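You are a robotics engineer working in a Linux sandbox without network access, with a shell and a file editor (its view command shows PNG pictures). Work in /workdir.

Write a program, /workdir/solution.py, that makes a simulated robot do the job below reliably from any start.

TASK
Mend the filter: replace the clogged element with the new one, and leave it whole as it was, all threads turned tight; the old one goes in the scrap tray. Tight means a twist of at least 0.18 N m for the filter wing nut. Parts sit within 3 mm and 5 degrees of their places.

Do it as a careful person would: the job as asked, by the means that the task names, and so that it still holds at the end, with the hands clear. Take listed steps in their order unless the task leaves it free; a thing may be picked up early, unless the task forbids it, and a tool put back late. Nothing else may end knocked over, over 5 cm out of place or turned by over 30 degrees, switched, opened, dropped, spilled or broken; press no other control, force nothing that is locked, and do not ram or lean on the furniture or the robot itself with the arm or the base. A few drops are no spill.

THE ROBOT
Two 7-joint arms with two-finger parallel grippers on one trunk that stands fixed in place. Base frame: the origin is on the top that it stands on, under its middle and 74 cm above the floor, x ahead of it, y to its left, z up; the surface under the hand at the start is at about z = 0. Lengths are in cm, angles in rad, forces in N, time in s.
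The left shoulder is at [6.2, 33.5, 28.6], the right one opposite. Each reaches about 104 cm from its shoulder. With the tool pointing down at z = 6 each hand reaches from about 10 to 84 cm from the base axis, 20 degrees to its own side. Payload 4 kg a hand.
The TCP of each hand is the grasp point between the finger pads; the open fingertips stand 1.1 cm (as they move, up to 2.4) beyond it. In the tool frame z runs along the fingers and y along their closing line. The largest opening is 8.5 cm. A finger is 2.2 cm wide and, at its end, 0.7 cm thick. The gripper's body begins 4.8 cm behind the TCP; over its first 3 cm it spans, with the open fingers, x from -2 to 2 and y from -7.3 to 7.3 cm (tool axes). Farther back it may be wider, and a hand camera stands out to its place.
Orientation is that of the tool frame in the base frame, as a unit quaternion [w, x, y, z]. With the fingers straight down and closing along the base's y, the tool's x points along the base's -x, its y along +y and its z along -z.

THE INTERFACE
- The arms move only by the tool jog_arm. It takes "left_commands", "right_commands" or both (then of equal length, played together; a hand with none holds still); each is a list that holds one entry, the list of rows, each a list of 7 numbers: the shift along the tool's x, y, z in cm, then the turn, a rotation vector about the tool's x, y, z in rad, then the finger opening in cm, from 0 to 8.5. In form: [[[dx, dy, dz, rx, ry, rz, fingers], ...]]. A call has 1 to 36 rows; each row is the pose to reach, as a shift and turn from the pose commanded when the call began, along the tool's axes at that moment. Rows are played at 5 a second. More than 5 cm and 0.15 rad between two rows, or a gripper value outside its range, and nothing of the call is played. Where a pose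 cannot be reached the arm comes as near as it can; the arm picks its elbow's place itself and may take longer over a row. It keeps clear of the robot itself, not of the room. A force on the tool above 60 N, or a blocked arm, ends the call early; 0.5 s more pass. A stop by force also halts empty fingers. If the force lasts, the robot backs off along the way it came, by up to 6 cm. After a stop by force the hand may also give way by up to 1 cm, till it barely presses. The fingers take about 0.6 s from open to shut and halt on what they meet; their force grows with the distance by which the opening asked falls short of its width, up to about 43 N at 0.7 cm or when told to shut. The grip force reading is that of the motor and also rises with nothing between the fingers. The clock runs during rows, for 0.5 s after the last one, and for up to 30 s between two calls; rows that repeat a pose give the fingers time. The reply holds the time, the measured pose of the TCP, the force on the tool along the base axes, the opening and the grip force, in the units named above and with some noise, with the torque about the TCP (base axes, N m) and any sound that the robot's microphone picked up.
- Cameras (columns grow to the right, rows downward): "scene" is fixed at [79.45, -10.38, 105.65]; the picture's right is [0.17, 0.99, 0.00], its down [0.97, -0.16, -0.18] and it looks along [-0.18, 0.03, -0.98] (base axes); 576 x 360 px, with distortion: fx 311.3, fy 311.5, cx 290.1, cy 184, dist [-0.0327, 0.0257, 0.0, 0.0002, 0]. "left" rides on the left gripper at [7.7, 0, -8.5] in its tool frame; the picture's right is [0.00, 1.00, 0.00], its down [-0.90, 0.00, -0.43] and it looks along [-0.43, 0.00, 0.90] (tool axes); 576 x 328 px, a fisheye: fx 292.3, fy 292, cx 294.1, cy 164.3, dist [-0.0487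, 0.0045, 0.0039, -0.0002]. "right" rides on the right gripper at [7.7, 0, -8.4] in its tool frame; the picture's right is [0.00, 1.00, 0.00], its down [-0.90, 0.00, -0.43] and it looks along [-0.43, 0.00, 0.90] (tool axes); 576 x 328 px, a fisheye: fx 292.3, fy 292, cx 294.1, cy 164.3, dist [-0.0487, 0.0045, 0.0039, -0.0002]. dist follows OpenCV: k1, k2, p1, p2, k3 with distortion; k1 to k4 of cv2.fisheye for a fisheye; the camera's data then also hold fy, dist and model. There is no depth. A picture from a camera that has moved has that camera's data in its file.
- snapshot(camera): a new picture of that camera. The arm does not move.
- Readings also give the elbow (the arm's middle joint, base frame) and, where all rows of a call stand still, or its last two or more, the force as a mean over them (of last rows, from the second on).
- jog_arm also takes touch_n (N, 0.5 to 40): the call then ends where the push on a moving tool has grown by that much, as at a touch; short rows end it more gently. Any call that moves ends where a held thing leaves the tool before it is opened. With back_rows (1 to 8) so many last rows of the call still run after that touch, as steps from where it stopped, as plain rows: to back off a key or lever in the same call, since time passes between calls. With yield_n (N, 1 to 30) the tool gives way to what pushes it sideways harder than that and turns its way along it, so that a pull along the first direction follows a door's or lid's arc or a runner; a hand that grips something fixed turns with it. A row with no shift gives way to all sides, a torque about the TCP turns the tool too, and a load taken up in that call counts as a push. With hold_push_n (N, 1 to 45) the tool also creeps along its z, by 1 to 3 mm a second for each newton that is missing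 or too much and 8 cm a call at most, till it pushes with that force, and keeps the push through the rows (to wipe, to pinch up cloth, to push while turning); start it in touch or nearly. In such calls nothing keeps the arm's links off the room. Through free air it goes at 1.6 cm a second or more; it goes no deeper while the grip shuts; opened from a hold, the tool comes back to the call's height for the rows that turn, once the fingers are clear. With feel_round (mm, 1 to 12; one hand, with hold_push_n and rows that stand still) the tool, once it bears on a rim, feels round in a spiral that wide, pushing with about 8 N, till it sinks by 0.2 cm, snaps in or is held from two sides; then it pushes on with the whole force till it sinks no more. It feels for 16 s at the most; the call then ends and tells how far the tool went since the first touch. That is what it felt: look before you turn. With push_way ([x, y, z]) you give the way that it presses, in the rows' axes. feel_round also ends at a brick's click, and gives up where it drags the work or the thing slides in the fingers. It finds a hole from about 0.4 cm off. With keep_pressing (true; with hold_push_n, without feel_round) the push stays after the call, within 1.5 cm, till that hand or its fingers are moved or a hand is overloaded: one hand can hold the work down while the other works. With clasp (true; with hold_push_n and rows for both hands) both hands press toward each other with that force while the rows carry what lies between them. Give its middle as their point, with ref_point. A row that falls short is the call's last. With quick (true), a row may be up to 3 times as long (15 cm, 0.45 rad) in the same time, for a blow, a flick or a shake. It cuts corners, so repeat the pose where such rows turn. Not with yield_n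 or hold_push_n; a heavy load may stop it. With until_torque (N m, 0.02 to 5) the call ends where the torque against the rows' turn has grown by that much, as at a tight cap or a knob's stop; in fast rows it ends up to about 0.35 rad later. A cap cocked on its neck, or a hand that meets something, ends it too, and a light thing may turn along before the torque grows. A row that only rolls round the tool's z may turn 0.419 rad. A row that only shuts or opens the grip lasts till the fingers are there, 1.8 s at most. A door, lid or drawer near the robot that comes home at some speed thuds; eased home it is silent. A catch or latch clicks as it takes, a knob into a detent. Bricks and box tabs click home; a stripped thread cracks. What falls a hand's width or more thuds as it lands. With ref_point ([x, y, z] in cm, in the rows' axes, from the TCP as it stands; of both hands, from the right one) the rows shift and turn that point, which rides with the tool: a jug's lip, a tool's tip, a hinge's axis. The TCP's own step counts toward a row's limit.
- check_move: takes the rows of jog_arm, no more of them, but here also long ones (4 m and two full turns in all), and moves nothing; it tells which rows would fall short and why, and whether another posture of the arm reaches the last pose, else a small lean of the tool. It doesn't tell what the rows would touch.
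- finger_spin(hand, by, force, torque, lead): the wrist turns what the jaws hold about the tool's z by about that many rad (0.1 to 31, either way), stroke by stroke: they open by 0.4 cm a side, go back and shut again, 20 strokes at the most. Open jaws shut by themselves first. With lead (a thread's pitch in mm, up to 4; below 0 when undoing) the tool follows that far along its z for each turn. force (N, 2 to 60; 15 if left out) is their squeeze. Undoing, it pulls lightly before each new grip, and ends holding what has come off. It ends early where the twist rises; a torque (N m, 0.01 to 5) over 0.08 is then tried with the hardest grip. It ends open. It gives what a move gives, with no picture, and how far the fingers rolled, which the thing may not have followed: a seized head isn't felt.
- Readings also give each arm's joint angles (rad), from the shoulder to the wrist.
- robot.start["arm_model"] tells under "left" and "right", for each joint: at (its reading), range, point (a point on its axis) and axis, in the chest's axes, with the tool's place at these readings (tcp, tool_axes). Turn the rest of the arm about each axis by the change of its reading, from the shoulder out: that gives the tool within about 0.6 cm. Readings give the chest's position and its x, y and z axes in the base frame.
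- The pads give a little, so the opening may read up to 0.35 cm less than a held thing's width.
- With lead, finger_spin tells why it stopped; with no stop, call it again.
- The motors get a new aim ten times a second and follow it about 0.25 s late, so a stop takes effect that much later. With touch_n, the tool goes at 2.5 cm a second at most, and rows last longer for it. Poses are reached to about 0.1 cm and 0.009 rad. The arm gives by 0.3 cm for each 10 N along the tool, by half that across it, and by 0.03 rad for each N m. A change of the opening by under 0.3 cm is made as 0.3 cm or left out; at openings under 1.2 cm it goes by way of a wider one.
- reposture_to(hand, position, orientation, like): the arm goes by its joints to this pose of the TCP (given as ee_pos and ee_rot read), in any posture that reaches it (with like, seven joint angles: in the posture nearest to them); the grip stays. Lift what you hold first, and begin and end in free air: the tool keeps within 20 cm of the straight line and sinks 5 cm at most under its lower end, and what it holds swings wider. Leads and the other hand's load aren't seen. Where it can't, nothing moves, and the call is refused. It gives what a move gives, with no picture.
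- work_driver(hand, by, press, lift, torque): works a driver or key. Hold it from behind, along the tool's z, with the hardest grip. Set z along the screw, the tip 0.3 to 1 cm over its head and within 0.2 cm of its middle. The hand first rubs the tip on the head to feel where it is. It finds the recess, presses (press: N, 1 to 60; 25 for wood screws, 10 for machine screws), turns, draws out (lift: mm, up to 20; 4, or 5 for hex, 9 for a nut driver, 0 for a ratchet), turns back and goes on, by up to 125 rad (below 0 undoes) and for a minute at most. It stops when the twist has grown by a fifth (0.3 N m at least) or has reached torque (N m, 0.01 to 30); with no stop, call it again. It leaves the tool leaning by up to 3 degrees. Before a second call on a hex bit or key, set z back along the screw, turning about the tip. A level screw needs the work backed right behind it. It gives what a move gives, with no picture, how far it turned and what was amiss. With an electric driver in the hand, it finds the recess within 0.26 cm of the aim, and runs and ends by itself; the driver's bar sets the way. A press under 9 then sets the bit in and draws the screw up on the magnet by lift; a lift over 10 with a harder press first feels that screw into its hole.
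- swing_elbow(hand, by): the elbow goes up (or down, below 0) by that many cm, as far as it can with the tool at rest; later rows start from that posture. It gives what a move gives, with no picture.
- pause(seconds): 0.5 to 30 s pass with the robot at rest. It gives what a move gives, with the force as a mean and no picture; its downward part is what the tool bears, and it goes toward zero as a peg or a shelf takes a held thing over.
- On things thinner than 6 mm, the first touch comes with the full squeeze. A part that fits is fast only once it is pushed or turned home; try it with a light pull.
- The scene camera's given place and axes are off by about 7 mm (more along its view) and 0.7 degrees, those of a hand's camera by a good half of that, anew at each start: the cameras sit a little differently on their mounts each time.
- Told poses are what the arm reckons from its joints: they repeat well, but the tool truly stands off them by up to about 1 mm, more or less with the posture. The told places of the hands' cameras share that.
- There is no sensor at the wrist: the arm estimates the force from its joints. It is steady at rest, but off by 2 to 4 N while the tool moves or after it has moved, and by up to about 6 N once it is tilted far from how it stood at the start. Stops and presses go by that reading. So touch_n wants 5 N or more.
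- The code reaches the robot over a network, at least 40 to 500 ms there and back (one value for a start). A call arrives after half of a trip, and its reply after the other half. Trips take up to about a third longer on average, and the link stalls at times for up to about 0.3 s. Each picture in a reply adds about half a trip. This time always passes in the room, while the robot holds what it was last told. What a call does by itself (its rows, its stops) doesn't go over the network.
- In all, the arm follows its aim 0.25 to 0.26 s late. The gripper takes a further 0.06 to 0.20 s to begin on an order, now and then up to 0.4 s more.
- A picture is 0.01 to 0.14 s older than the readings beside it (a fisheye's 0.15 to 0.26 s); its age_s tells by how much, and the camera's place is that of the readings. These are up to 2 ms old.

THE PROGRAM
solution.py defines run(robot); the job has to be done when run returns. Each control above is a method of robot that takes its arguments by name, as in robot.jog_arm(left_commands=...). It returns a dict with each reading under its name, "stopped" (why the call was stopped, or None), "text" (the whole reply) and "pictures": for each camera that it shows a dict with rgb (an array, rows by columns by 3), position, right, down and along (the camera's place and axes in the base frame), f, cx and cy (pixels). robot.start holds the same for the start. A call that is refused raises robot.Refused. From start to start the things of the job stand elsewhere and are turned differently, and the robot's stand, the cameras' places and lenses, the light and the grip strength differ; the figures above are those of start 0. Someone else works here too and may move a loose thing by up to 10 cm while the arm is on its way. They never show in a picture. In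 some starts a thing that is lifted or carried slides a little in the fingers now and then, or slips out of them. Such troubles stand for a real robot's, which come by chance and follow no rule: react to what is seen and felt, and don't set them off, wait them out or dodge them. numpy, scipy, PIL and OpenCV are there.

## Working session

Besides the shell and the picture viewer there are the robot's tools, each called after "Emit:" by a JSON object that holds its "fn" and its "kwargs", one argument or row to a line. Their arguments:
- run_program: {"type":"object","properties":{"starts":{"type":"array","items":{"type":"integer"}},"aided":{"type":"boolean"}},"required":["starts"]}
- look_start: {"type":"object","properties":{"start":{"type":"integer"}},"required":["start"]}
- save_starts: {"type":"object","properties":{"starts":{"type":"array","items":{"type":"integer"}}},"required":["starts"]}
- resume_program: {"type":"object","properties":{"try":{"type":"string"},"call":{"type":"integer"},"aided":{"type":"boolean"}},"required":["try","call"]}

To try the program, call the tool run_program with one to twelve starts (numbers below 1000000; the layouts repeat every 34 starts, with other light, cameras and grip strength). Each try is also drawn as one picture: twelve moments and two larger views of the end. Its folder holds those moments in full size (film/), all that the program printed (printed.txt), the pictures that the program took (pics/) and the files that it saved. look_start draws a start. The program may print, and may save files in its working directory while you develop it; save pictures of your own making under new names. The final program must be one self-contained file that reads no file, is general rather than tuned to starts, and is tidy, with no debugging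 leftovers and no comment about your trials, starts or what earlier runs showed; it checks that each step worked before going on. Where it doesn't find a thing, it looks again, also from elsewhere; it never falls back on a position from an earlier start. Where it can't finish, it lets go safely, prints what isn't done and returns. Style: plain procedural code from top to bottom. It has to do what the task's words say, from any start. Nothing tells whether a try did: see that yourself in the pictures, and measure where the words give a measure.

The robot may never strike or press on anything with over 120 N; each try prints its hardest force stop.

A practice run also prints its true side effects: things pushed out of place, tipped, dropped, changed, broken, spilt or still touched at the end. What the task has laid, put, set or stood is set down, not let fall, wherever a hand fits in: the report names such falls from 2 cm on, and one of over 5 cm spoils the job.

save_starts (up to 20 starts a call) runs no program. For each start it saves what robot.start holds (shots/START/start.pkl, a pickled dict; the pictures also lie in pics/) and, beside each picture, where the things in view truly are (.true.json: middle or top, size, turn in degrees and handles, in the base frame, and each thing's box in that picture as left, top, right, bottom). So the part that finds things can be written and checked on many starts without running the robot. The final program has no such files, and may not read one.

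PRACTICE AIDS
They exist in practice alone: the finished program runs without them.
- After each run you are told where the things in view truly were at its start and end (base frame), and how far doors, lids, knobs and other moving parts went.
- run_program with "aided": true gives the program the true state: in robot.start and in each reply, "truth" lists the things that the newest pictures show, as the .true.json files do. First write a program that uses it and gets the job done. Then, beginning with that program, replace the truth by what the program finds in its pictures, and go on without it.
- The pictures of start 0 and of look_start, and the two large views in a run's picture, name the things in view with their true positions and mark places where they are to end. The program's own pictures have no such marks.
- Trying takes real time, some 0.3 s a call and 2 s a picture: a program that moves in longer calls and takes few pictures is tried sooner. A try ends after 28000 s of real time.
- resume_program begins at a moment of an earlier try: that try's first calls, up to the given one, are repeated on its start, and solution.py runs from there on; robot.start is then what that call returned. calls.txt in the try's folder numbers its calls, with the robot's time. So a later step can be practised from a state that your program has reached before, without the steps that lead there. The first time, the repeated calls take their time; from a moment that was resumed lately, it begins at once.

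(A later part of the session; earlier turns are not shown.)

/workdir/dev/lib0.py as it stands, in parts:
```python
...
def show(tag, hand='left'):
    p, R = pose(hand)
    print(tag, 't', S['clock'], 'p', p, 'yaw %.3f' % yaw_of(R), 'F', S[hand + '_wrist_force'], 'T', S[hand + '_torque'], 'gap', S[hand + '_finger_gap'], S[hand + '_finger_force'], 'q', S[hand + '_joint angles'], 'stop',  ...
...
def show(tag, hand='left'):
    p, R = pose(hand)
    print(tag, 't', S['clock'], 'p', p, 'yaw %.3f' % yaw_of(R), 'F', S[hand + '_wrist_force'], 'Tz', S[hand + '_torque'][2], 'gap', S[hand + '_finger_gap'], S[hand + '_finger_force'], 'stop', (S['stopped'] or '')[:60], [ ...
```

```bash
cd /workdir && grep -n "PRINT\|FAULT\|FELL\|!!\|^ *[0-9.]* grip\|plan_grip" runs/022_start3/out.txt | sed 's/score=[0-9.]* edges=[0-9.]*//; s/level=[0-9.]* //; s/part=.*exact=False//' | awk '!/plan_grip/ || /lying=True/' | cut -c1-250 | uniq | head -90
```

```text
44:  84.0 PRINT Done: find the filter
57: 115.8 grip (new element {xy=(66.69 -14.91) floor=1.50 lying=False heading=0.00 }) -> True TRUE (66.70 -15.00 7.10) -2.15 0
60: 129.4   !! jog_arm right (stopped in row 14 (right hand): the force on the tool changed by as much as was asked; the commanded pose now lies on the row's line, as far along as ) (38.31 14.61 7.85) F (-1.10 -0.10 2.10) q (1.10 0.85 0.24 1.33 -0.21
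63: 137.4 PRINT Done: bring the new element within reach
64: 149.7   !! reposture_to right () (43.95 -46.02 34.99) F (0.10 0.60 -0.30) q (-0.31 0.22 0.03 1.47 -0.01 1.46 0.02)
84: 260.3   !! jog_arm left (stopped in row 5 (left hand): the force on the tool changed by as much as was asked; the commanded pose now lies on the row's line, as far along as th) (44.86 -0.35 18.58) F (1.80 1.10 0.20) q (1.19 0.69 0.84 1.48 -0.53 1
88: 274.4   !! jog_arm left (stopped in row 6 (left hand): the force on the tool changed by as much as was asked; the commanded pose now lies on the row's line, as far along as th) (44.84 -0.37 18.65) F (0.70 -0.60 0.70) q (1.19 0.68 0.84 1.48 -0.53 
92: 288.4   !! jog_arm left (stopped in row 5 (left hand): the force on the tool changed by as much as was asked; the commanded pose now lies on the row's line, as far along as th) (44.84 -0.37 18.68) F (-0.10 -0.80 -0.30) q (1.18 0.68 0.84 1.48 -0.5
97: 304.3 PRINT Done: undo the wing nut
112: 319.0 FAULT topple wing nut u 0.56 (32.58 1.39 9.00)
116: 324.1 FELL wing nut (35.20 1.80 2.70) 0 rel (8.46 5.20)
117: 324.1 PRINT Trouble: the wing nut slipped out of the fingers.
119: 343.3   !! reposture_to left () (44.04 46.01 34.99) F (0.30 -0.30 -0.10) q (-0.32 0.22 0.02 1.48 -0.00 1.45 0.02)
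140: 377.4 grip (wing nut {xy=(35.24 1.81) floor=1.50 lying=False heading=0.00 }) -> True TRUE (35.20 1.80 5.10) -3.12 0
154: 388.1   !! jog_arm left (stopped in row 9 (left hand): the held thing left the tool; the commanded pose is now the measured one) (36.69 -8.77 7.55) F (2.60 -0.20 0.30) q (0.74 0.78 -0.32 1.55 0.29 0.87 -0.22)
155: 390.7 PRINT Trouble: the wing nut slipped out of the fingers.
176: 434.4 grip (wing nut {xy=(36.65 -8.79) floor=1.50 lying=False heading=2.58 }) -> True TRUE (36.70 -8.80 5.20) -0.56 0
191: 439.3   !! jog_arm left (stopped in row 14 (left hand): the force on the tool changed by as much as was asked; the commanded pose now lies on the row's line, as far along as t) (36.70 -8.78 4.01) F (1.30 -0.20 1.50) q (0.74 0.84 -0.33 1.57 0.34 
194: 447.9 PRINT Done: set the wing nut aside
200: 462.2 grip (canister {xy=(44.90 -0.33) floor=5.50 heading=0.00 lying=False}) -> True TRUE (44.90 -0.40 13.00) 2.36 0
213: 473.5   !! jog_arm left (stopped in row 14 (left hand): the force on the tool changed by as much as was asked; the commanded pose now lies on the row's line, as far along as t) (43.14 -15.10 12.65) F (0.00 0.80 -1.90) q (0.76 0.89 -0.34 1.11 0.2
216: 480.9 PRINT Done: set the canister aside
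222: 496.6 grip (spring {xy=(44.90 -0.33) floor=11.70 heading=0.00 lying=False}) -> True TRUE (44.90 -0.20 15.10) 2.36 0
247: 508.4   !! jog_arm left (stopped in row 12 (left hand): the force on the tool changed by as much as was asked; the commanded pose now lies on the row's line, as far along as t) (30.18 -2.58 4.08) F (-1.10 -0.70 -0.10) q (0.77 0.70 -0.30 1.90 0.3
250: 516.7 PRINT Done: set the spring aside
257: 541.7 grip (old element {xy=(44.90 -0.33) floor=5.50 heading=0.00 lying=False}) -> True TRUE (44.80 -0.30 11.10) 2.36 0
258: 542.9 FAULT slip old element u 0.10 (44.89 -0.34 15.37)
262: 548.1 FELL old element (44.80 -0.30 8.60) 0 rel (0.09 0.05)
263: 548.1 PRINT Trouble: the old element slipped out of the fingers.
271: 590.8 grip (old element {xy=(44.90 -0.33) floor=5.50 heading=0.00 lying=False}) -> True TRUE (44.80 -0.30 10.60) 2.43 0
272: 592.2 FAULT slip old element u 0.26 (44.90 -0.34 17.18)
276: 597.5 FELL old element (44.80 -0.30 8.60) 0 rel (0.09 0.05)
277: 597.5 PRINT Trouble: the old element slipped out of the fingers.
285: 638.8 grip (old element {xy=(44.90 -0.33) floor=5.50 heading=0.00 lying=False}) -> True TRUE (44.90 -0.20 11.10) 2.43 0
286: 647.5   !! jog_arm left (stopped in row 6 (left hand): the force on the tool changed by as much as was asked; the commanded pose now lies on the row's line, as far along as th) (22.40 10.62 9.61) F (0.40 0.00 -0.20) q (0.43 0.40 -0.64 2.33 0.48 
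287: 649.6   !! jog_arm left (stopped in row 3 (left hand): the force on the tool changed by as much as was asked; the commanded pose now lies on the row's line, as far along as th) (22.39 10.62 9.61) F (0.00 0.20 -0.10) q (0.43 0.40 -0.64 2.33 0.48 
289: 651.1 PRINT Trouble: the old element does not go down into the tray.
313: 666.3   !! jog_arm left (stopped in row 6 (left hand): the force on the tool changed by as much as was asked; the commanded pose now lies on the row's line, as far along as th) (52.26 -11.38 9.20) F (0.90 1.30 0.40) q (0.60 1.03 -0.42 0.96 0.38 
315: 668.4 PRINT Trouble: something is in the way of the old element.
316: 668.4   !! jog_arm left (stopped in row 9 (left hand): the held thing left the tool; the commanded pose is now the measured one) (52.30 -11.35 21.49) F (0.60 1.30 -0.40) q (0.62 0.93 -0.43 0.75 0.34 1.51 -0.94)
317: 670.7 PRINT Trouble: the old element slipped out of the fingers.
343: 716.0 grip (old element {xy=(52.22 -12.69) floor=1.50 lying=False heading=0.00 }) -> True TRUE (52.20 -12.70 7.00) -3.11 0
344: 728.4   !! jog_arm left (stopped in row 13 (left hand): the force on the tool changed by as much as was asked; the commanded pose now lies on the row's line, as far along as t) (22.45 10.67 8.27) F (0.40 1.20 0.60) q (0.40 0.46 -0.69 2.34 0.62 0
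348: 738.1 PRINT Done: put the old element in the tray
362: 756.4 grip (new element {xy=(38.28 14.52) floor=1.50 lying=False heading=0.00 }) -> True TRUE (38.20 14.50 7.10) -1.52 0
363: 756.4   !! jog_arm left (stopped in row 4 (left hand): the held thing left the tool; the commanded pose is now the measured one) (38.20 14.51 15.09) F (0.70 1.30 -0.20) q (0.04 0.43 -0.63 1.98 0.34 0.83 -0.33)
364: 757.9 PRINT Trouble: the new element slipped out of the fingers.
394: 795.6 grip (new element {xy=(38.35 14.44) floor=1.50 lying=False heading=0.00 }) -> True TRUE (38.40 14.50 7.10) -1.73 0
395: 795.6   !! jog_arm left (stopped in row 5 (left hand): the held thing left the tool; the commanded pose is now the measured one) (38.41 14.43 16.10) F (0.60 1.30 2.00) q (0.02 0.43 -0.67 1.95 0.34 0.87 -0.33)
396: 797.4 PRINT Trouble: the new element slipped out of the fingers.
427: 834.6 grip (new element {xy=(39.26 15.50) floor=1.50 lying=False heading=0.00 }) -> True TRUE (39.20 15.50 7.10) -1.64 0
428: 837.9   !! jog_arm left (heard: thud stopped in row 6 (left hand): the held thing left the tool; the commanded pose is now the measured one) (42.85 5.43 25.41) F (0.80 1.80 0.70) q (0.18 0.51 -0.73 1.50 0.35 1.27 -0.31)
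429: 839.9 PRINT Trouble: the new element slipped out of the fingers.
437: 874.6 grip (new element {xy=(44.90 -0.33) floor=5.50 heading=0.00 lying=False}) -> False TRUE (37.90 13.20 4.10) -2.43 90
453: 876.3 plan_grip (new element {xy=(37.81 13.40) floor=1.50 lying=True heading=5.42 }) -> {cost=0.28 hand=left tcp=(38.29 12.84 4.46) yaw=2.28 lean=-0.40 down=1.15 gap=7.20 width=5.20 } TRUE (37.90 13.20 4.10) -2.43 90
463: 882.2 plan_grip (new element {xy=(37.96 13.18) floor=1.50 lying=True heading=5.46 }) -> {cost=0.19 hand=left tcp=(38.46 12.64 4.46) yaw=2.32 lean=-0.40 down=1.15 gap=7.20 width=5.20 } TRUE (37.90 13.20 4.10) -2.43 90
466: 897.9 grip (new element {xy=(37.96 13.18) floor=1.50 lying=True heading=5.46 }) -> True TRUE (37.90 13.20 6.60) -2.43 90
476: 911.4   !! jog_arm left (stopped in row 14 (left hand): the force on the tool changed by as much as was asked; the commanded pose now lies on the row's line, as far along as t) (58.56 -4.59 5.51) F (-2.80 -2.80 -3.30) q (-0.39 1.68 -1.36 1.40 0.
493: 938.3 grip (new element {xy=(58.55 -4.82) floor=1.50 lying=False heading=0.00 }) -> True TRUE (58.50 -4.80 7.10) 2.53 180
494: 950.8   !! jog_arm left (stopped in row 15 (left hand): the force on the tool changed by as much as was asked; the commanded pose now lies on the row's line, as far along as t) (44.94 -0.29 11.80) F (1.20 1.20 -0.20) q (0.43 0.73 -0.47 1.53 0.37
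499: 958.4 PRINT Done: fit the new element
506: 975.1 grip (spring {xy=(30.12 -2.39) floor=1.50 lying=False heading=0.00 }) -> True TRUE (30.30 -2.50 5.00) 2.09 0
507: 984.8   !! jog_arm left (stopped in row 14 (left hand): the force on the tool changed by as much as was asked; the commanded pose now lies on the row's line, as far along as t) (44.88 -0.36 14.23) F (0.10 0.00 -0.60) q (0.43 0.69 -0.47 1.50 0.34
510: 992.1 PRINT Done: refit the spring
523:1008.0 grip (canister {xy=(43.15 -15.07) floor=1.50 lying=False heading=0.00 }) -> True TRUE (43.20 -15.10 9.00) 2.16 0
524:1020.3   !! jog_arm left (stopped in row 14 (left hand): the force on the tool changed by as much as was asked; the commanded pose now lies on the row's line, as far along as t) (44.93 -0.32 16.68) F (0.30 1.40 -2.90) q (0.43 0.65 -0.45 1.47 0.30
529:1027.2 PRINT Done: refit the canister
542:1044.8 grip (wing nut {xy=(36.69 -8.80) floor=1.50 lying=False heading=2.57 }) -> True TRUE (36.70 -8.80 5.10) -0.54 0
543:1044.8   !! jog_arm left (stopped in row 8 (left hand): the held thing left the tool; the commanded pose is now the measured one) (36.74 -8.82 16.23) F (1.30 1.70 -0.10) q (0.65 0.68 -0.49 1.45 0.34 1.09 -0.27)
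544:1046.9 PRINT Trouble: the wing nut slipped out of the fingers.
558:1071.7 plan_grip (wing nut {xy=(34.93 -10.47) floor=1.50 lying=True heading=3.71 }) -> {cost=1.01 hand=left tcp=(34.74 -10.60 3.81) yaw=0.57 lean=0 down=1.15 gap=6.60 width=4.60 } TRUE (35.00 -10.50 2.40) -1.01 90
568:1080.1 plan_grip (wing nut {xy=(35.06 -10.47) floor=1.50 lying=True heading=3.61 }) -> {cost=1.05 hand=left tcp=(34.86 -10.58 3.81) yaw=0.47 lean=0 down=1.15 gap=6.60 width=4.60 } TRUE (35.00 -10.50 2.40) -1.01 90
571:1092.2 grip (wing nut {xy=(35.06 -10.47) floor=1.50 lying=True heading=3.61 }) -> True TRUE (35.00 -10.50 4.90) -1.01 90
574:1104.8   !! jog_arm left (stopped in row 15 (left hand): the force on the tool changed by as much as was asked; the commanded pose now lies on the row's line, as far along as t) (34.43 19.19 3.56) F (-2.50 -1.20 -1.90) q (-1.28 1.58 -0.89 2.40 0.
590:1138.8 grip (wing nut {xy=(34.47 18.58) floor=1.50 lying=False heading=0.05 }) -> True TRUE (34.50 18.60 5.20) 0.09 0
591:1146.4   !! jog_arm left (stopped in row 13 (left hand): the force on the tool changed by as much as was asked; the commanded pose now lies on the row's line, as far along as t) (44.86 -0.35 18.72) F (0.80 0.20 -0.20) q (0.48 0.62 -0.39 1.44 0.24
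593:1155.5   !! jog_arm left (stopped in row 6 (left hand): the force on the tool changed by as much as was asked; the commanded pose now lies on the row's line, as far along as th) (44.92 -0.29 18.67) F (1.80 0.20 -2.20) q (0.16 0.83 -1.07 1.43 0.74
596:1162.0 PRINT Done: start the wing nut on its thread
626:1347.1 PRINT The wing nut is tight at about 0.73 N m.
627:1347.1 PRINT Done: tighten the wing nut
629:1358.7   !! reposture_to left () (44.03 46.01 35.00) F (1.30 -0.10 -1.20) q (-0.32 0.22 0.02 1.47 -0.00 1.46 0.01)
```

```bash
cd /workdir && cat dev/t_slips.py; for d in runs/01[5-9]* runs/02*; do [ -f $d/out.txt ] && echo -n "$(basename $d):$(grep -c 'held thing left' $d/out.txt)/$(grep -c ' grip .*-> True' $d/out.txt) "; done; echo; grep -h -B1 "held thing left" runs/01[5-9]*/out.txt runs/02*/out.txt | grep -v "^--" | cut -c1-200 | sed 's/stopped in row \([0-9]*\).*measured one)/r\1/' | head -70
```

```text
import glob,re,sys,numpy as np
n=0;N=0
for d in sorted(glob.glob('runs/0*/out.txt')):
    if int(d[5:8])<int(sys.argv[1]): continue
    L=open(d).read().split('\n'); stud=None
    N+=1; c=sum(' grip (' in l and '-> True' in l for l in L)+sum('nut_comes_off () -> True' in l for l in L); n+=c
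    for i,l in enumerate(L):
        m=re.search(r'calibrate \(left\) -> \(([-\d. ]+)\)',l)
        if m: stud=np.array(m.group(1).split(),float)
        if 'slipped out' in l and not any('FELL' in x for x in L[max(0,i-2):i]):
            p=[x for x in L[max(0,i-3):i] if '!!' in x]
            m=re.search(r'\) \(([-\d. ]+)\) F',p[-1]) if p else None
            pos=np.array(m.group(1).split(),float) if m else None
            part=re.search('the (.*) slipped',l).group(1)
            nxt=[re.search(r'TRUE (.*)',x).group(1) for x in L[i:i+60] if 'spot (pic '+part in x and 'TRUE' in x][:1]
            print(d[5:-8],part,pos,'d',None if pos is None or stud is None else round(np.linalg.norm(pos[:2]-stud),1),nxt)
print(N,'runs',n,'carries')
016_start19:2/0 016_start2:0/0 016_start20:2/0 016_start22:0/0 016_start26:0/0 016_start27:2/0 016_start3:2/0 016_start30:0/0 016_start32:0/0 016_start4:2/0 016_start6:0/0 016_start8:0/0 017_start0:0/0 017_start32:0/0 018_start0:0/8 018_start32:0/7 019_start1:0/11 019_start10:0/8 019_start15:0/2 019_start19:0/12 019_start2:0/8 019_start20:1/5 019_start27:0/11 019_start3:1/9 019_start4:2/8 019_start5:1/11 019_start7:0/9 019_start8:0/8 020_start10:0/4 020_start11:0/4 020_start12:1/3 020_start13:0/2 020_start14:0/8 020_start16:0/1 020_start17:0/13 020_start18:0/4 020_start21:0/2 020_start23:0/13 020_start6:3/1 020_start9:0/8 021_start16:0/1 022_start0:0/1 022_start1:0/10 022_start13:0/1 022_start14:0/8 022_start2:0/13 022_start24:2/9 022_start26:0/10 022_start3:6/19 022_start4:0/2 022_start5:0/10 022_start7:0/11 022_start9:0/11 
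picked nut t 424.3 tcp [59.71 -7.4   4.08] gap 1.68 rel [-0.   0.   1.4] true [59.7, -7.4, 2.7] 123.0 tilt 0
   !! 426.8 ['stopped in row 8 (left hand): the held thing left the tool; the commanded pose is now the measured one']
carried nut t 426.8 tcp [59.75 -7.43 15.4 ] gap 0.0 rel [ 0.   0.1 12.7] true [59.7, -7.5, 2.7] 123.0 tilt 0
DROPPED nut stopped in row 8 (left hand): the held thing left the tool; the commanded pose is now the measured one
picked nut t 356.9 tcp [43.49 10.85  4.08] gap 1.68 rel [-0.  -0.   1.4] true [43.5, 10.9, 2.7] 129.0 tilt 0
   !! 360.0 ['heard: thud', 'stopped in row 12 (left hand): the held thing left the tool; the commanded pose is now the measured one']
carried nut t 360.0 tcp [43.48 10.89 20.53] gap 0.0 rel [ 2.   2.  18.1] true [42.2, 8.4, 2.4] 153.0 tilt 90
DROPPED nut stopped in row 12 (left hand): the held thing left the tool; the commanded pose is now the measured one
picked nut t 363.4 tcp [63.93 10.37  4.08] gap 1.68 rel [-0.   0.   1.4] true [63.9, 10.4, 2.7] 137.0 tilt 0
   !! 365.0 ['stopped in row 5 (left hand): the held thing left the tool; the commanded pose is now the measured one']
carried nut t 365.0 tcp [63.99 10.41 10.52] gap 0.0 rel [-0.   0.1  7.8] true [63.9, 10.4, 2.7] 124.0 tilt 0
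DROPPED nut stopped in row 5 (left hand): the held thing left the tool; the commanded pose is now the measured one
picked canister t 428.4 tcp [39.22 15.13 12.6 ] gap 3.01 rel [-0.   0.   6.1] true [39.2, 15.1, 6.5] 148.0 tilt 0
   !! 431.8 ['heard: thud', 'stopped in row 11 (left hand): the held thing left the tool; the commanded pose is now the measured one']
carried canister t 431.8 tcp [39.23 15.07 27.25] gap 0.0 rel [ 0.1  0.7 20.8] true [39.0, 14.4, 6.5] 146.0 tilt 0
DROPPED canister stopped in row 11 (left hand): the held thing left the tool; the commanded pose is now the measured one
picked old t 254.5 tcp [57.05 26.57 11.81] gap 5.31 rel [-0.1 -0.   3.2] true [57.0, 26.6, 8.6] 180.0 tilt 0
   !! 256.5 ['stopped in row 6 (left hand): the held thing left the tool; the commanded pose is now the measured one']
carried old t 256.5 tcp [56.99 26.56 19.6 ] gap 0.0 rel [ 0.   0.2 11. ] true [57.0, 26.4, 8.6] 170.0 tilt 0
DROPPED old stopped in row 6 (left hand): the held thing left the tool; the commanded pose is now the measured one
 211.5 free_spot () -> ((43.02 10.92) 2.59)
 214.1   !! jog_arm left (heard: thud r14 (43.05 10.89 21.16) F (-0.20 0.50 1.00) q (0.96 0.42 0.61
 503.3 grip (old element {xy=(44.90 -0.31) floor=5.50 heading=0.00 lying=False}) -> True TRUE (44.90 -0.30 11.10) 2.36 0
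 503.3   !! jog_arm left (r8 (44.90 -0.28 23.41) F (0.50 1.90 -0.10) q (0.47 0.57 -0.41 1.36 0.23 1
 220.7 free_spot () -> ((57.26 14.50) 2.79)
 227.9   !! jog_arm left (heard: thud r4 (57.24 14.47 13.86) F (-0.50 0.30 0.80) q (0.58 0.73 0.42 
 522.3 free_spot () -> ((70.88 29.85) 4.78)
 522.3   !! jog_arm left (r6 (72.57 34.19 13.79) F (-0.80 1.20 0.70) q (0.42 0.85 0.63 1.33 -0.32 0
 533.0 grip (canister {xy=(63.10 25.96) floor=1.50 lying=False heading=0.00 score=0.58 edges=0.43}) -> True TRUE (63.00 26.00 9.00) 1.83 0
 533.0   !! jog_arm left (r6 (63.11 25.97 23.28) F (0.30 -1.10 -0.60) q (0.26 0.69 0.28 1.11 -0.18 
 109.3 free_spot ({cost=0.80 hand=right tcp=(74.75 -10.55 7.80) level=12.80 yaw=3.46 lean=0.15 down=0.15 gap=7.80 width=5.25 part=new element exact=False}) -> ((38.82 21.81) 4.18)
 112.8   !! jog_arm right (heard: thud r6 (64.83 -3.25 25.73) F (-0.20 -1.10 1.00) q (0.59 0.79 0.
 317.8 fingers (left 5.60) -> 5.84
 317.8   !! jog_arm left (r3 (55.20 0.38 15.96) F (-1.40 0.60 -0.70) q (0.89 0.89 0.19 1.06 0.29 1.
 340.8 fingers (left 5.60) -> 5.64
 340.8   !! jog_arm left (r4 (55.14 0.49 16.87) F (-2.70 1.90 -1.50) q (0.90 0.87 0.22 1.06 0.27 1.
 364.4 fingers (left 5.60) -> 5.81
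 364.4   !! jog_arm left (r4 (55.14 0.42 16.94) F (-0.90 0.70 -1.60) q (0.90 0.88 0.23 1.04 0.26 1.
 139.3 free_spot ({cost=0.36 hand=right tcp=(65.73 -12.31 7.80) level=12.80 yaw=3.48 lean=0 down=0 gap=7.80 width=5.25 part=new element exact=False}) -> ((39.49 21.06) 4.16)
 139.3   !! jog_arm right (r4 (65.71 -12.32 15.03) F (1.90 0.20 -1.20) q (0.16 0.94 -0.44 0.94 0.3
 411.2 free_spot ({cost=-0.32 hand=left tcp=(51.95 -0.34 16.60) level=21.20 yaw=2.51 lean=0 down=0 gap=6 width=2.90 part=canister exact=True}) -> ((37.22 -2.26) 2.29)
 418.2   !! jog_arm left (heard: thud r6 (37.23 -2.22 21.35) F (-0.50 0.00 -0.30) q (0.69 0.48 -0.2
 377.4 free_spot ({cost=0.25 hand=left tcp=(35.24 1.81 4.05) level=8.85 yaw=-0.35 lean=0 down=0 gap=5.60 width=1.70 part=wing nut exact=True}) -> ((36.66 -8.81) 2.19)
 388.1   !! jog_arm left (r9 (36.69 -8.77 7.55) F (2.60 -0.20 0.30) q (0.74 0.78 -0.32 1.55 0.29 0.
 668.4 PRINT Trouble: something is in the way of the old element.
 668.4   !! jog_arm left (r9 (52.30 -11.35 21.49) F (0.60 1.30 -0.40) q (0.62 0.93 -0.43 0.75 0.34 
 756.4 grip (new element {xy=(38.28 14.52) floor=1.50 lying=False heading=0.00 score=0.91 edges=0.61}) -> True TRUE (38.20 14.50 7.10) -1.52 0
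 756.4   !! jog_arm left (r4 (38.20 14.51 15.09) F (0.70 1.30 -0.20) q (0.04 0.43 -0.63 1.98 0.34 0
 795.6 grip (new element {xy=(38.35 14.44) floor=1.50 lying=False heading=0.00 score=0.90 edges=0.61}) -> True TRUE (38.40 14.50 7.10) -1.73 0
 795.6   !! jog_arm left (r5 (38.41 14.43 16.10) F (0.60 1.30 2.00) q (0.02 0.43 -0.67 1.95 0.34 0.
 834.6 grip (new element {xy=(39.26 15.50) floor=1.50 lying=False heading=0.00 score=0.92 edges=0.62}) -> True TRUE (39.20 15.50 7.10) -1.64 0
 837.9   !! jog_arm left (heard: thud r6 (42.85 5.43 25.41) F (0.80 1.80 0.70) q (0.18 0.51 -0.73 1
1044.8 grip (wing nut {xy=(36.69 -8.80) floor=1.50 lying=False heading=2.57 score=0.83 edges=0.55}) -> True TRUE (36.70 -8.80 5.10) -0.54 0
1044.8   !! jog_arm left (r8 (36.74 -8.82 16.23) F (1.30 1.70 -0.10) q (0.65 0.68 -0.49 1.45 0.34 1
```

```bash
cd /workdir && cat > dev/show.sh <<'E'
#!/bin/bash
# show.sh RUN FROM TO
awk -v a=$2 -v b=$3 '{t=$1+0} t>=a && t<=b' runs/$1/out.txt | grep -v "face_centre\|free_spot" | sed 's/ edges=[-0-9.]*//g; s/level=[0-9.]* //; s/ part=.*exact=False//; s/the force on the tool changed.*far along as[^)]*)/touch)/; s/set_aside\///; s/take_exactly\///' | cut -c1-${4:-230} | uniq
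E
chmod +x dev/show.sh; grep -n "FELL" runs/022_start13/out.txt; dev/show.sh 022_start13 300 480 | head -70
```

```text
115: 260.3 FELL wing nut (42.40 4.90 2.30) 122 rel (10.46 3.15)
 301.1   !! jog_arm left (stopped in row 3 (left hand): touch) (42.54 4.89 5.76) F (-0.90 0.30 3.00) q (0.65 0.68 -0.01 1.80 0.02 0.65 -2.08)
 302.2 descend (left (42.39 4.96 3.81)) -> 1.95
 303.2 fingers (left 6.60) -> 6.66
 304.5 grip (wing nut {xy=(42.35 4.74) floor=1.50 lying=True heading=1.40 score=0.49}) -> False TRUE (42.40 4.90 2.30) 2.95 122
 313.5   pic 22 left take/search/look_down (42.30 4.63 25.99) q (0.28 0.25 -0.47 1.81 0.17 0.81 -0.15)
 313.5 spot (pic wing nut (42.28 4.69) 16) -> {xy=(42.35 4.75) floor=1.50 lying=True heading=1.39 score=0.51} TRUE (42.40 4.90 2.30) 2.95 122
 313.5 plan_grip (wing nut {xy=(42.35 4.75) floor=1.50 lying=True heading=1.39 score=0.51}) -> {cost=3.46 hand=left tcp=(42.39 4.97 3.81) yaw=4.53 lean=0 down=1.15 gap=6.60 width=4.60} TRUE (42.40 4.90 2.30) 2.95 122
 322.1   pic 23 left take/locate/close_look (42.41 4.95 8.80) q (0.64 0.62 -0.02 1.77 0.02 0.75 -2.06)
 322.1 spot (pic wing nut (42.35 4.75) 4.30) -> {xy=(42.39 4.77) floor=1.50 lying=True heading=1.40 score=0.48} TRUE (42.40 4.90 2.30) 2.95 122
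 322.1 plan_grip (wing nut {xy=(42.39 4.77) floor=1.50 lying=True heading=1.40 score=0.48}) -> {cost=3.45 hand=left tcp=(42.43 4.99 3.81) yaw=4.54 lean=0 down=1.15 gap=6.60 width=4.60} TRUE (42.40 4.90 2.30) 2.95 122
 324.0   !! jog_arm left (stopped in row 8 (left hand): touch) (42.52 4.96 5.80) F (0.90 -0.10 1.60) q (0.65 0.68 -0.01 1.79 0.02 0.67 -2.07)
 326.1   !! jog_arm left (stopped in row 3 (left hand): touch) (42.66 4.93 5.77) F (-0.70 0.80 2.80) q (0.65 0.68 -0.00 1.80 0.02 0.65 -2.07)
 327.3 descend (left (42.43 4.99 3.81)) -> 1.96
 328.2 fingers (left 6.60) -> 6.66
 329.6 grip (wing nut {xy=(42.39 4.77) floor=1.50 lying=True heading=1.40 score=0.48}) -> False TRUE (42.40 4.90 2.30) 2.95 122
 338.5   pic 24 left take/search/look_down (42.42 4.75 25.98) q (0.32 0.24 -0.41 1.81 0.15 0.81 -0.12)
 338.5 spot (pic wing nut (42.35 4.75) 16) -> {xy=(49.21 -5.12) floor=2.30 lying=False heading=2.28 score=0.29} TRUE (42.40 4.90 2.30) 2.95 122
 341.8   pic 25 left take/search/look_down (42.48 7.60 25.98) q (0.27 0.20 -0.39 1.86 0.12 0.80 -0.10)
 341.8 spot (pic wing nut (42.49 7.61) 16) -> {xy=(49.17 -5.12) floor=2.30 lying=False heading=2.36 score=0.26} TRUE (42.40 4.90 2.30) 2.95 122
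 345.7   pic 26 left take/search/look_down (50.96 -0.90 25.99) q (0.38 0.47 -0.41 1.48 0.25 0.93 -0.19)
 345.7 spot (pic wing nut (50.92 -0.92) 16) -> {xy=(49.80 -5.65) floor=2.30 lying=False heading=2.36 score=0.31} TRUE (42.40 4.90 2.30) 2.95 122
 345.7 plan_grip (wing nut {xy=(49.80 -5.65) floor=2.30 lying=False heading=2.36 score=0.31}) -> {cost=2.73 hand=left tcp=(49.80 -5.65 4.85) yaw=1.56 lean=0 down=0 gap=5.60 width=1.70} TRUE (42.40 4.90 2.30) 2.95 122
 352.1   pic 27 left take/locate/close_look (49.83 -5.63 9.59) q (0.47 0.91 -0.52 1.25 0.45 1.09 0.56)
 352.1 spot (pic wing nut (49.80 -5.65) 4.30) -> {xy=(50.35 -7.09) floor=2.30 lying=False heading=2.49 score=0.34} TRUE (42.40 4.90 2.30) 2.95 122
 352.1 plan_grip (wing nut {xy=(50.35 -7.09) floor=2.30 lying=False heading=2.49 score=0.34}) -> {cost=1.86 hand=left tcp=(50.35 -7.09 4.85) yaw=2.14 lean=0 down=0 gap=5.60 width=1.70} TRUE (42.40 4.90 2.30) 2.95 122
 359.1   pic 28 left take/locate/close_look (50.33 -7.22 9.72) q (0.55 0.91 -0.39 1.19 0.35 1.11 0.06)
 359.1 spot (pic wing nut (50.35 -7.09) 4.30) -> {xy=(50.83 -7.16) floor=2.30 lying=False heading=2.45 score=0.31} TRUE (42.40 4.90 2.30) 2.95 122
 359.1 plan_grip (wing nut {xy=(50.83 -7.16) floor=2.30 lying=False heading=2.45 score=0.31}) -> {cost=1.31 hand=left tcp=(50.83 -7.16 4.85) yaw=2.10 lean=0 down=0 gap=5.60 width=1.70} TRUE (42.40 4.90 2.30) 2.95 122
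 360.8   !! jog_arm left (stopped in row 5 (left hand): touch) (50.80 -7.10 8.16) F (-1.20 -0.20 2.30) q (0.54 0.94 -0.41 1.18 0.38 1.09 0.07)
 362.4   !! jog_arm left (stopped in row 3 (left hand): touch) (50.87 -7.05 8.14) F (-0.70 -1.00 3.00) q (0.54 0.94 -0.41 1.19 0.38 1.09 0.07)
 363.5 descend (left (50.83 -7.16 4.85)) -> 3.29
 364.4 fingers (left 5.60) -> 5.63
 365.6 grip (wing nut {xy=(50.83 -7.16) floor=2.30 lying=False heading=2.45 score=0.31}) -> False TRUE (42.40 4.90 2.30) 2.95 122
 371.1   pic 29 left take/search/look_down (50.39 -7.06 25.95) q (0.49 0.55 -0.40 1.36 0.26 0.98 -0.18)
 371.1 spot (pic wing nut (50.35 -7.09) 16) -> {xy=(50.87 -6.87) floor=2.30 lying=False heading=2.45 score=0.32} TRUE (42.40 4.90 2.30) 2.95 122
 371.1 plan_grip (wing nut {xy=(50.87 -6.87) floor=2.30 lying=False heading=2.45 score=0.32}) -> {cost=1.50 hand=left tcp=(50.87 -6.87 4.85) yaw=2.10 lean=0 down=0 gap=5.60 width=1.70} TRUE (42.40 4.90 2.30) 2.95 122
 376.9   pic 30 left take/locate/close_look (50.93 -6.87 9.66) q (0.53 0.92 -0.41 1.18 0.36 1.11 0.09)
 376.9 spot (pic wing nut (50.87 -6.87) 4.30) -> {xy=(51.09 -7.13) floor=2.30 lying=False heading=2.44 score=0.29} TRUE (42.40 4.90 2.30) 2.95 122
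 376.9 plan_grip (wing nut {xy=(51.09 -7.13) floor=2.30 lying=False heading=2.44 score=0.29}) -> {cost=1.12 hand=left tcp=(51.09 -7.13 4.85) yaw=2.09 lean=0 down=0 gap=5.60 width=1.70} TRUE (42.40 4.90 2.30) 2.95 122
 380.8   !! jog_arm left (stopped in row 8 (left hand): touch) (51.07 -7.13 5.67) F (-0.30 0.10 2.10) q (0.54 0.98 -0.40 1.19 0.38 1.04 0.09)
 383.1   !! jog_arm left (stopped in row 5 (left hand): touch) (51.09 -7.12 5.66) F (-0.10 0.10 0.40) q (0.54 0.98 -0.40 1.19 0.38 1.05 0.09)
 384.6 descend (left (51.09 -7.13 4.85)) -> 0.81
 385.9 fingers (left 0) -> 0.00
 387.5 fingers (left 5.60) -> 5.63
 389.1 grip (wing nut {xy=(51.09 -7.13) floor=2.30 lying=False heading=2.44 score=0.29}) -> False TRUE (42.40 4.90 2.30) 2.95 122
 394.7   pic 31 left take/search/look_down (50.85 -6.81 25.91) q (0.49 0.56 -0.39 1.35 0.26 0.98 -0.17)
 394.7 spot (pic wing nut (50.87 -6.87) 16) -> {xy=(49.73 -5.89) floor=2.30 lying=False heading=2.27 score=0.33} TRUE (42.40 4.90 2.30) 2.95 122
 394.7 plan_grip (wing nut {xy=(49.73 -5.89) floor=2.30 lying=False heading=2.27 score=0.33}) -> {cost=2.05 hand=left tcp=(49.73 -5.89 4.85) yaw=1.92 lean=0 down=0 gap=5.60 width=1.70} TRUE (42.40 4.90 2.30) 2.95 122
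 401.0   pic 32 left take/locate/close_look (49.78 -6.38 10.00) q (0.52 0.89 -0.45 1.24 0.39 1.09 0.24)
 401.0 spot (pic wing nut (49.73 -5.89) 4.30) -> {xy=(49.83 -6.39) floor=2.30 lying=False heading=2.23 score=0.33} TRUE (42.40 4.90 2.30) 2.95 122
 401.0 plan_grip (wing nut {xy=(49.83 -6.39) floor=2.30 lying=False heading=2.23 score=0.33}) -> {cost=1.39 hand=left tcp=(49.83 -6.39 4.85) yaw=1.88 lean=0 down=0 gap=5.60 width=1.70} TRUE (42.40 4.90 2.30) 2.95 122
 402.7   !! jog_arm left (stopped in row 3 (left hand): touch) (49.86 -6.33 9.29) F (-0.20 -2.70 -0.10) q (0.51 0.91 -0.45 1.23 0.40 1.09 0.27)
 403.8   !! jog_arm left (stopped in row 4 (left hand): touch) (49.80 -6.44 8.53) F (0.70 -4.50 -0.90) q (0.52 0.92 -0.45 1.24 0.40 1.07 0.27)
 405.1   !! jog_arm left (stopped in row 3 (left hand): touch) (49.89 -6.41 8.19) F (1.70 -2.70 0.30) q (0.52 0.92 -0.44 1.24 0.41 1.06 0.27)
 406.4   !! jog_arm left (stopped in row 3 (left hand): touch) (49.87 -6.40 8.17) F (0.30 -2.70 2.50) q (0.52 0.93 -0.44 1.24 0.40 1.07 0.27)
 407.5 descend (left (49.83 -6.39 4.85)) -> 3.32
 408.5 fingers (left 5.60) -> 5.63
 409.6 grip (wing nut {xy=(49.83 -6.39) floor=2.30 lying=False heading=2.23 score=0.33}) -> False TRUE (42.40 4.90 2.30) 2.95 122
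 415.5   pic 33 left take/search/look_down (49.74 -5.75 26.00) q (0.48 0.52 -0.38 1.41 0.25 0.95 -0.17)
 415.5 spot (pic wing nut (49.73 -5.89) 16) -> {xy=(50.34 5.02) floor=2.30 lying=True heading=0.26 score=0.21} TRUE (42.40 4.90 2.30) 2.95 122
 419.1   pic 34 left take/search/look_down (50.93 -0.89 26.04) q (0.41 0.46 -0.36 1.49 0.23 0.93 -0.17)
 419.1 spot (pic wing nut (50.92 -0.92) 16) -> {xy=(49.65 -5.44) floor=2.30 lying=False heading=2.36 score=0.30} TRUE (42.40 4.90 2.30) 2.95 122
 419.1 plan_grip (wing nut {xy=(49.65 -5.44) floor=2.30 lying=False heading=2.36 score=0.30}) -> {cost=2.86 hand=left tcp=(49.65 -5.44 4.85) yaw=1.56 lean=0 down=0 gap=5.60 width=1.70} TRUE (42.40 4.90 2.30) 2.95 122
 425.7   pic 35 left take/locate/close_look (49.65 -5.44 9.64) q (0.47 0.90 -0.51 1.26 0.44 1.09 0.56)
 425.7 spot (pic wing nut (49.65 -5.44) 4.30) -> {xy=(49.62 -6.27) floor=2.30 lying=False heading=2.19 score=0.34} TRUE (42.40 4.90 2.30) 2.95 122
 425.7 plan_grip (wing nut {xy=(49.62 -6.27) floor=2.30 lying=False heading=2.19 score=0.34}) -> {cost=1.40 hand=left tcp=(49.62 -6.27 4.85) yaw=1.84 lean=0 down=0 gap=5.60 width=1.70} TRUE (42.40 4.90 2.30) 2.95 122
 427.8   !! jog_arm left (stopped in row 6 (left hand): touch) (49.58 -6.30 8.14) F (-0.30 -0.60 3.30) q (0.53 0.92 -0.43 1.25 0.39 1.06 0.31)
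 429.6   !! jog_arm left (stopped in row 3 (left hand): touch) (49.60 -6.29 8.12) F (-1.70 -0.80 3.10) q (0.53 0.92 -0.42 1.25 0.39 1.06 0.30)
 430.8 descend (left (49.62 -6.27 4.85)) -> 3.27
 431.7 fingers (left 5.60) -> 5.60
```

```bash
cd /workdir && grep -h "FELL" runs/022_start2/out.txt runs/022_start26/out.txt; dev/show.sh 022_start2 300 800 | grep -v "pic [0-9]\|spot\|fingers (left [1-9]" | head -50
```

```text
 321.9 FELL wing nut (58.70 14.20 2.30) 122 rel (21.15 -2.23)
 746.0 FELL canister (38.00 -7.40 5.20) 109 rel (-0.36 18.56)
 888.8 FELL old element (53.30 6.40 4.60) 0 rel (13.38 3.20)
 254.0 FELL wing nut (52.90 9.40 2.40) 90 rel (11.34 -1.48)
 989.8 FELL canister (36.20 8.80 6.50) 0 rel (10.81 15.23)
1204.8 FELL canister (29.60 -9.20 4.60) 135 rel (-7.16 21.90)
 302.3 fingers (left 0) -> 1.67
 307.7 nut_comes_off () -> True
 307.7 PRINT Done: undo the wing nut
 316.9 FAULT topple wing nut u 0.20 (62.46 17.07 9.00)
 321.9 fingers (left 0) -> 0.00
 321.9 FELL wing nut (58.70 14.20 2.30) 122 rel (21.15 -2.23)
 321.9 PRINT Trouble: the wing nut slipped out of the fingers.
 344.1 plan_grip (wing nut {xy=(58.74 14.24) floor=1.50 lying=True heading=3.22 score=0.53}) -> {cost=5.50 hand=left tcp=(58.51 14.22 3.81) yaw=3.22 lean=0 down=0 gap=6.60 width=4.60} TRUE (58.70 14.20 2.30) 1.64 122
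 350.2 plan_grip (wing nut {xy=(59.41 14.32) floor=1.50 lying=False heading=1.65 score=0.77}) -> {cost=0.90 hand=left tcp=(59.41 14.32 4.05) yaw=1.30 lean=0 down=0 gap=5.60 width=1.70} TRUE (58.70 14.20 2.30) 1.64 122
 360.8 plan_grip (wing nut {xy=(59.41 14.32) floor=1.50 lying=False heading=1.65 score=0.77}) -> {cost=0.90 hand=left tcp=(59.41 14.32 4.05) yaw=1.30 lean=0 down=0 gap=5.60 width=1.70} TRUE (58.70 14.20 2.30) 1.64 122
 371.4 descend (left (59.41 14.32 4.05)) -> 1.59
 374.4 grip (wing nut {xy=(59.41 14.32) floor=1.50 lying=False heading=1.65 score=0.77}) -> False TRUE (58.70 14.20 2.30) 1.64 122
 382.7 plan_grip (wing nut {xy=(58.73 14.12) floor=1.50 lying=True heading=3.14 score=0.53}) -> {cost=5.18 hand=left tcp=(58.50 14.12 3.81) yaw=3.14 lean=0 down=0 gap=6.60 width=4.60} TRUE (58.70 14.20 2.30) 1.64 122
 389.0 plan_grip (wing nut {xy=(59.41 14.32) floor=1.50 lying=False heading=1.65 score=0.78}) -> {cost=0.90 hand=left tcp=(59.41 14.32 4.05) yaw=1.30 lean=0 down=0 gap=5.60 width=1.70} TRUE (58.70 14.20 2.30) 1.64 122
 399.4 plan_grip (wing nut {xy=(59.41 14.32) floor=1.50 lying=False heading=1.65 score=0.78}) -> {cost=0.90 hand=left tcp=(59.41 14.32 4.05) yaw=1.30 lean=0 down=0 gap=5.60 width=1.70} TRUE (58.70 14.20 2.30) 1.64 122
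 401.5   !! jog_arm left (stopped in row 9 (left hand): touch) (59.41 14.35 5.65) F (-0.70 0.50 2.40) q (0.21 0.88 -0.24 1.37 0.23 0.93 1.34)
 410.1 descend (left (59.41 14.32 4.05)) -> 1.60
 413.1 grip (wing nut {xy=(59.41 14.32) floor=1.50 lying=False heading=1.65 score=0.78}) -> False TRUE (58.70 14.20 2.30) 1.64 122
 421.4 plan_grip (wing nut {xy=(58.06 15.28) floor=1.50 lying=True heading=4.02 score=0.30}) -> {cost=3.47 hand=left tcp=(57.91 15.10 3.81) yaw=0.88 lean=0 down=1.15 gap=6.60 width=4.60} TRUE (58.70 14.20 2.30) 1.64 122
 430.4 plan_grip (wing nut {xy=(58.65 14.28) floor=1.50 lying=True heading=3.27 score=0.59}) -> {cost=2.87 hand=left tcp=(58.42 14.25 3.81) yaw=0.13 lean=0 down=1.15 gap=6.60 width=4.60} TRUE (58.70 14.20 2.30) 1.64 122
 441.3   !! jog_arm left (stopped in row 5 (left hand): touch) (58.47 14.22 4.88) F (0.40 1.30 2.00) q (0.08 0.92 -0.48 1.41 0.47 0.93 2.33)
 443.1 descend (left (58.42 14.25 3.81)) -> 1.07
 444.7 fingers (left 0) -> 1.40
 448.6 grip (wing nut {xy=(58.65 14.28) floor=1.50 lying=True heading=3.27 score=0.59}) -> False TRUE (59.10 14.00 2.40) 1.62 90
 469.2 plan_grip (wing nut {xy=(54.57 -6.75) floor=13.90 lying=True heading=-0.13 score=0.35}) -> {cost=2.01 hand=left tcp=(54.80 -6.78 16.21) yaw=3.01 lean=0 down=1.15 gap=6.60 width=4.60} TRUE (59.10 14.00 2.40) 1.62 90
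 480.9 plan_grip (wing nut {xy=(54.63 -8.50) floor=13.90 lying=True heading=0.60 score=0.32}) -> {cost=2.07 hand=left tcp=(54.82 -8.37 16.21) yaw=3.74 lean=0 down=1.15 gap=6.60 width=4.60} TRUE (59.10 14.00 2.40) 1.62 90
 499.3 plan_grip (wing nut {xy=(66.80 -5.85) floor=1.50 lying=False heading=1.57 score=0.32}) -> {cost=1.51 hand=right tcp=(66.80 -5.85 4.05) yaw=4.36 lean=0 down=0 gap=5.60 width=1.70} TRUE (59.10 14.00 2.40) 1.62 90
 550.1 plan_grip (wing nut {xy=(67.46 -4.55) floor=1.50 lying=False heading=1.57 score=0.33}) -> {cost=0.79 hand=right tcp=(67.46 -4.55 4.05) yaw=4.36 lean=0 down=0 gap=5.60 width=1.70} TRUE (59.10 14.00 2.40) 1.62 90
 571.0 PRINT Trouble: the wing nut could not be picked up.
 572.9 fingers (right 5.60) -> 5.61
 614.8 plan_grip (wing nut {xy=(59.35 13.94) floor=1.50 lying=True heading=3.27 score=0.58}) -> {cost=3.66 hand=left tcp=(59.12 13.91 3.81) yaw=0.13 lean=0 down=1.15 gap=6.60 width=4.60} TRUE (59.10 14.00 2.40) 1.62 90
 624.8 plan_grip (wing nut {xy=(59.82 13.95) floor=1.50 lying=False heading=0.92 score=0.46}) -> {cost=1.86 hand=left tcp=(59.82 13.95 4.05) yaw=1.72 lean=0 down=0 gap=5.60 width=1.70} TRUE (59.10 14.00 2.40) 1.62 90
 634.9 plan_grip (wing nut {xy=(59.27 14.09) floor=1.50 lying=True heading=3.19 score=0.49}) -> {cost=5.91 hand=left tcp=(59.04 14.07 3.81) yaw=3.19 lean=0 down=0 gap=6.60 width=4.60} TRUE (59.10 14.00 2.40) 1.62 90
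 647.1   !! jog_arm left (stopped in row 6 (left hand): touch) (59.11 14.06 4.76) F (0.40 1.30 1.10) q (0.46 0.87 0.21 1.41 -0.22 0.88 -0.23)
 649.1   !! jog_arm left (stopped in row 6 (left hand): touch) (59.05 14.04 4.69) F (-0.30 1.20 0.10) q (0.46 0.87 0.22 1.41 -0.21 0.87 -0.23)
 651.1 descend (left (59.04 14.07 3.81)) -> 0.88
 653.1 fingers (left 0) -> 3.07
 656.7 grip (wing nut {xy=(59.27 14.09) floor=1.50 lying=True heading=3.19 score=0.49}) -> False TRUE (59.20 13.30 2.40) 1.64 90
 663.2 plan_grip (wing nut {xy=(59.27 13.29) floor=1.50 lying=True heading=3.23 score=0.44}) -> {cost=3.71 hand=left tcp=(59.05 13.27 3.81) yaw=0.09 lean=0 down=1.15 gap=6.60 width=4.60} TRUE (59.20 13.30 2.40) 1.64 90
 674.2 plan_grip (wing nut {xy=(59.27 13.34) floor=1.50 lying=True heading=3.14 score=0.44}) -> {cost=5.99 hand=left tcp=(59.04 13.34 3.81) yaw=3.14 lean=0 down=0 gap=6.60 width=4.60} TRUE (59.20 13.30 2.40) 1.64 90
 692.9 descend (left (59.04 13.34 3.81)) -> -0.00
 695.0 fingers (left 0) -> 4.65
 697.0 grip (wing nut {xy=(59.27 13.34) floor=1.50 lying=True heading=3.14 score=0.44}) -> True TRUE (59.20 13.40 4.90) 1.64 90
 711.0   !! jog_arm left (stopped in row 14 (left hand): touch) (62.57 17.23 3.86) F (-0.40 1.00 0.70) q (0.20 0.93 -0.15 1.29 0.15 0.92 1.61)
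 714.6 descend (left (62.55 17.29 3.81) 1) -> 0.05
 719.5 PRINT Done: set the wing nut aside
 719.5 plan_grip (canister {xy=(56.56 -6.96) floor=5.50 heading=0 lying=False}) -> {cost=-0.21 hand=left tcp=(56.56 -6.96 16.60) yaw=2.46 lean=0 down=0 gap=6 width=2.90} TRUE (56.50 -7.00 10.50) 1.57 0
 724.3 plan_grip (canister {xy=(56.56 -6.96) floor=5.50 heading=0.00 lying=False}) -> {cost=-0.21 hand=left tcp=(56.56 -6.96 16.60) yaw=2.46 lean=0 down=0 gap=6 width=2.90} TRUE (56.50 -7.00 10.50) 1.57 0
 731.3 descend (left (56.56 -6.96 16.60)) -> -0.03
 732.8 fingers (left 0) -> 2.94
```

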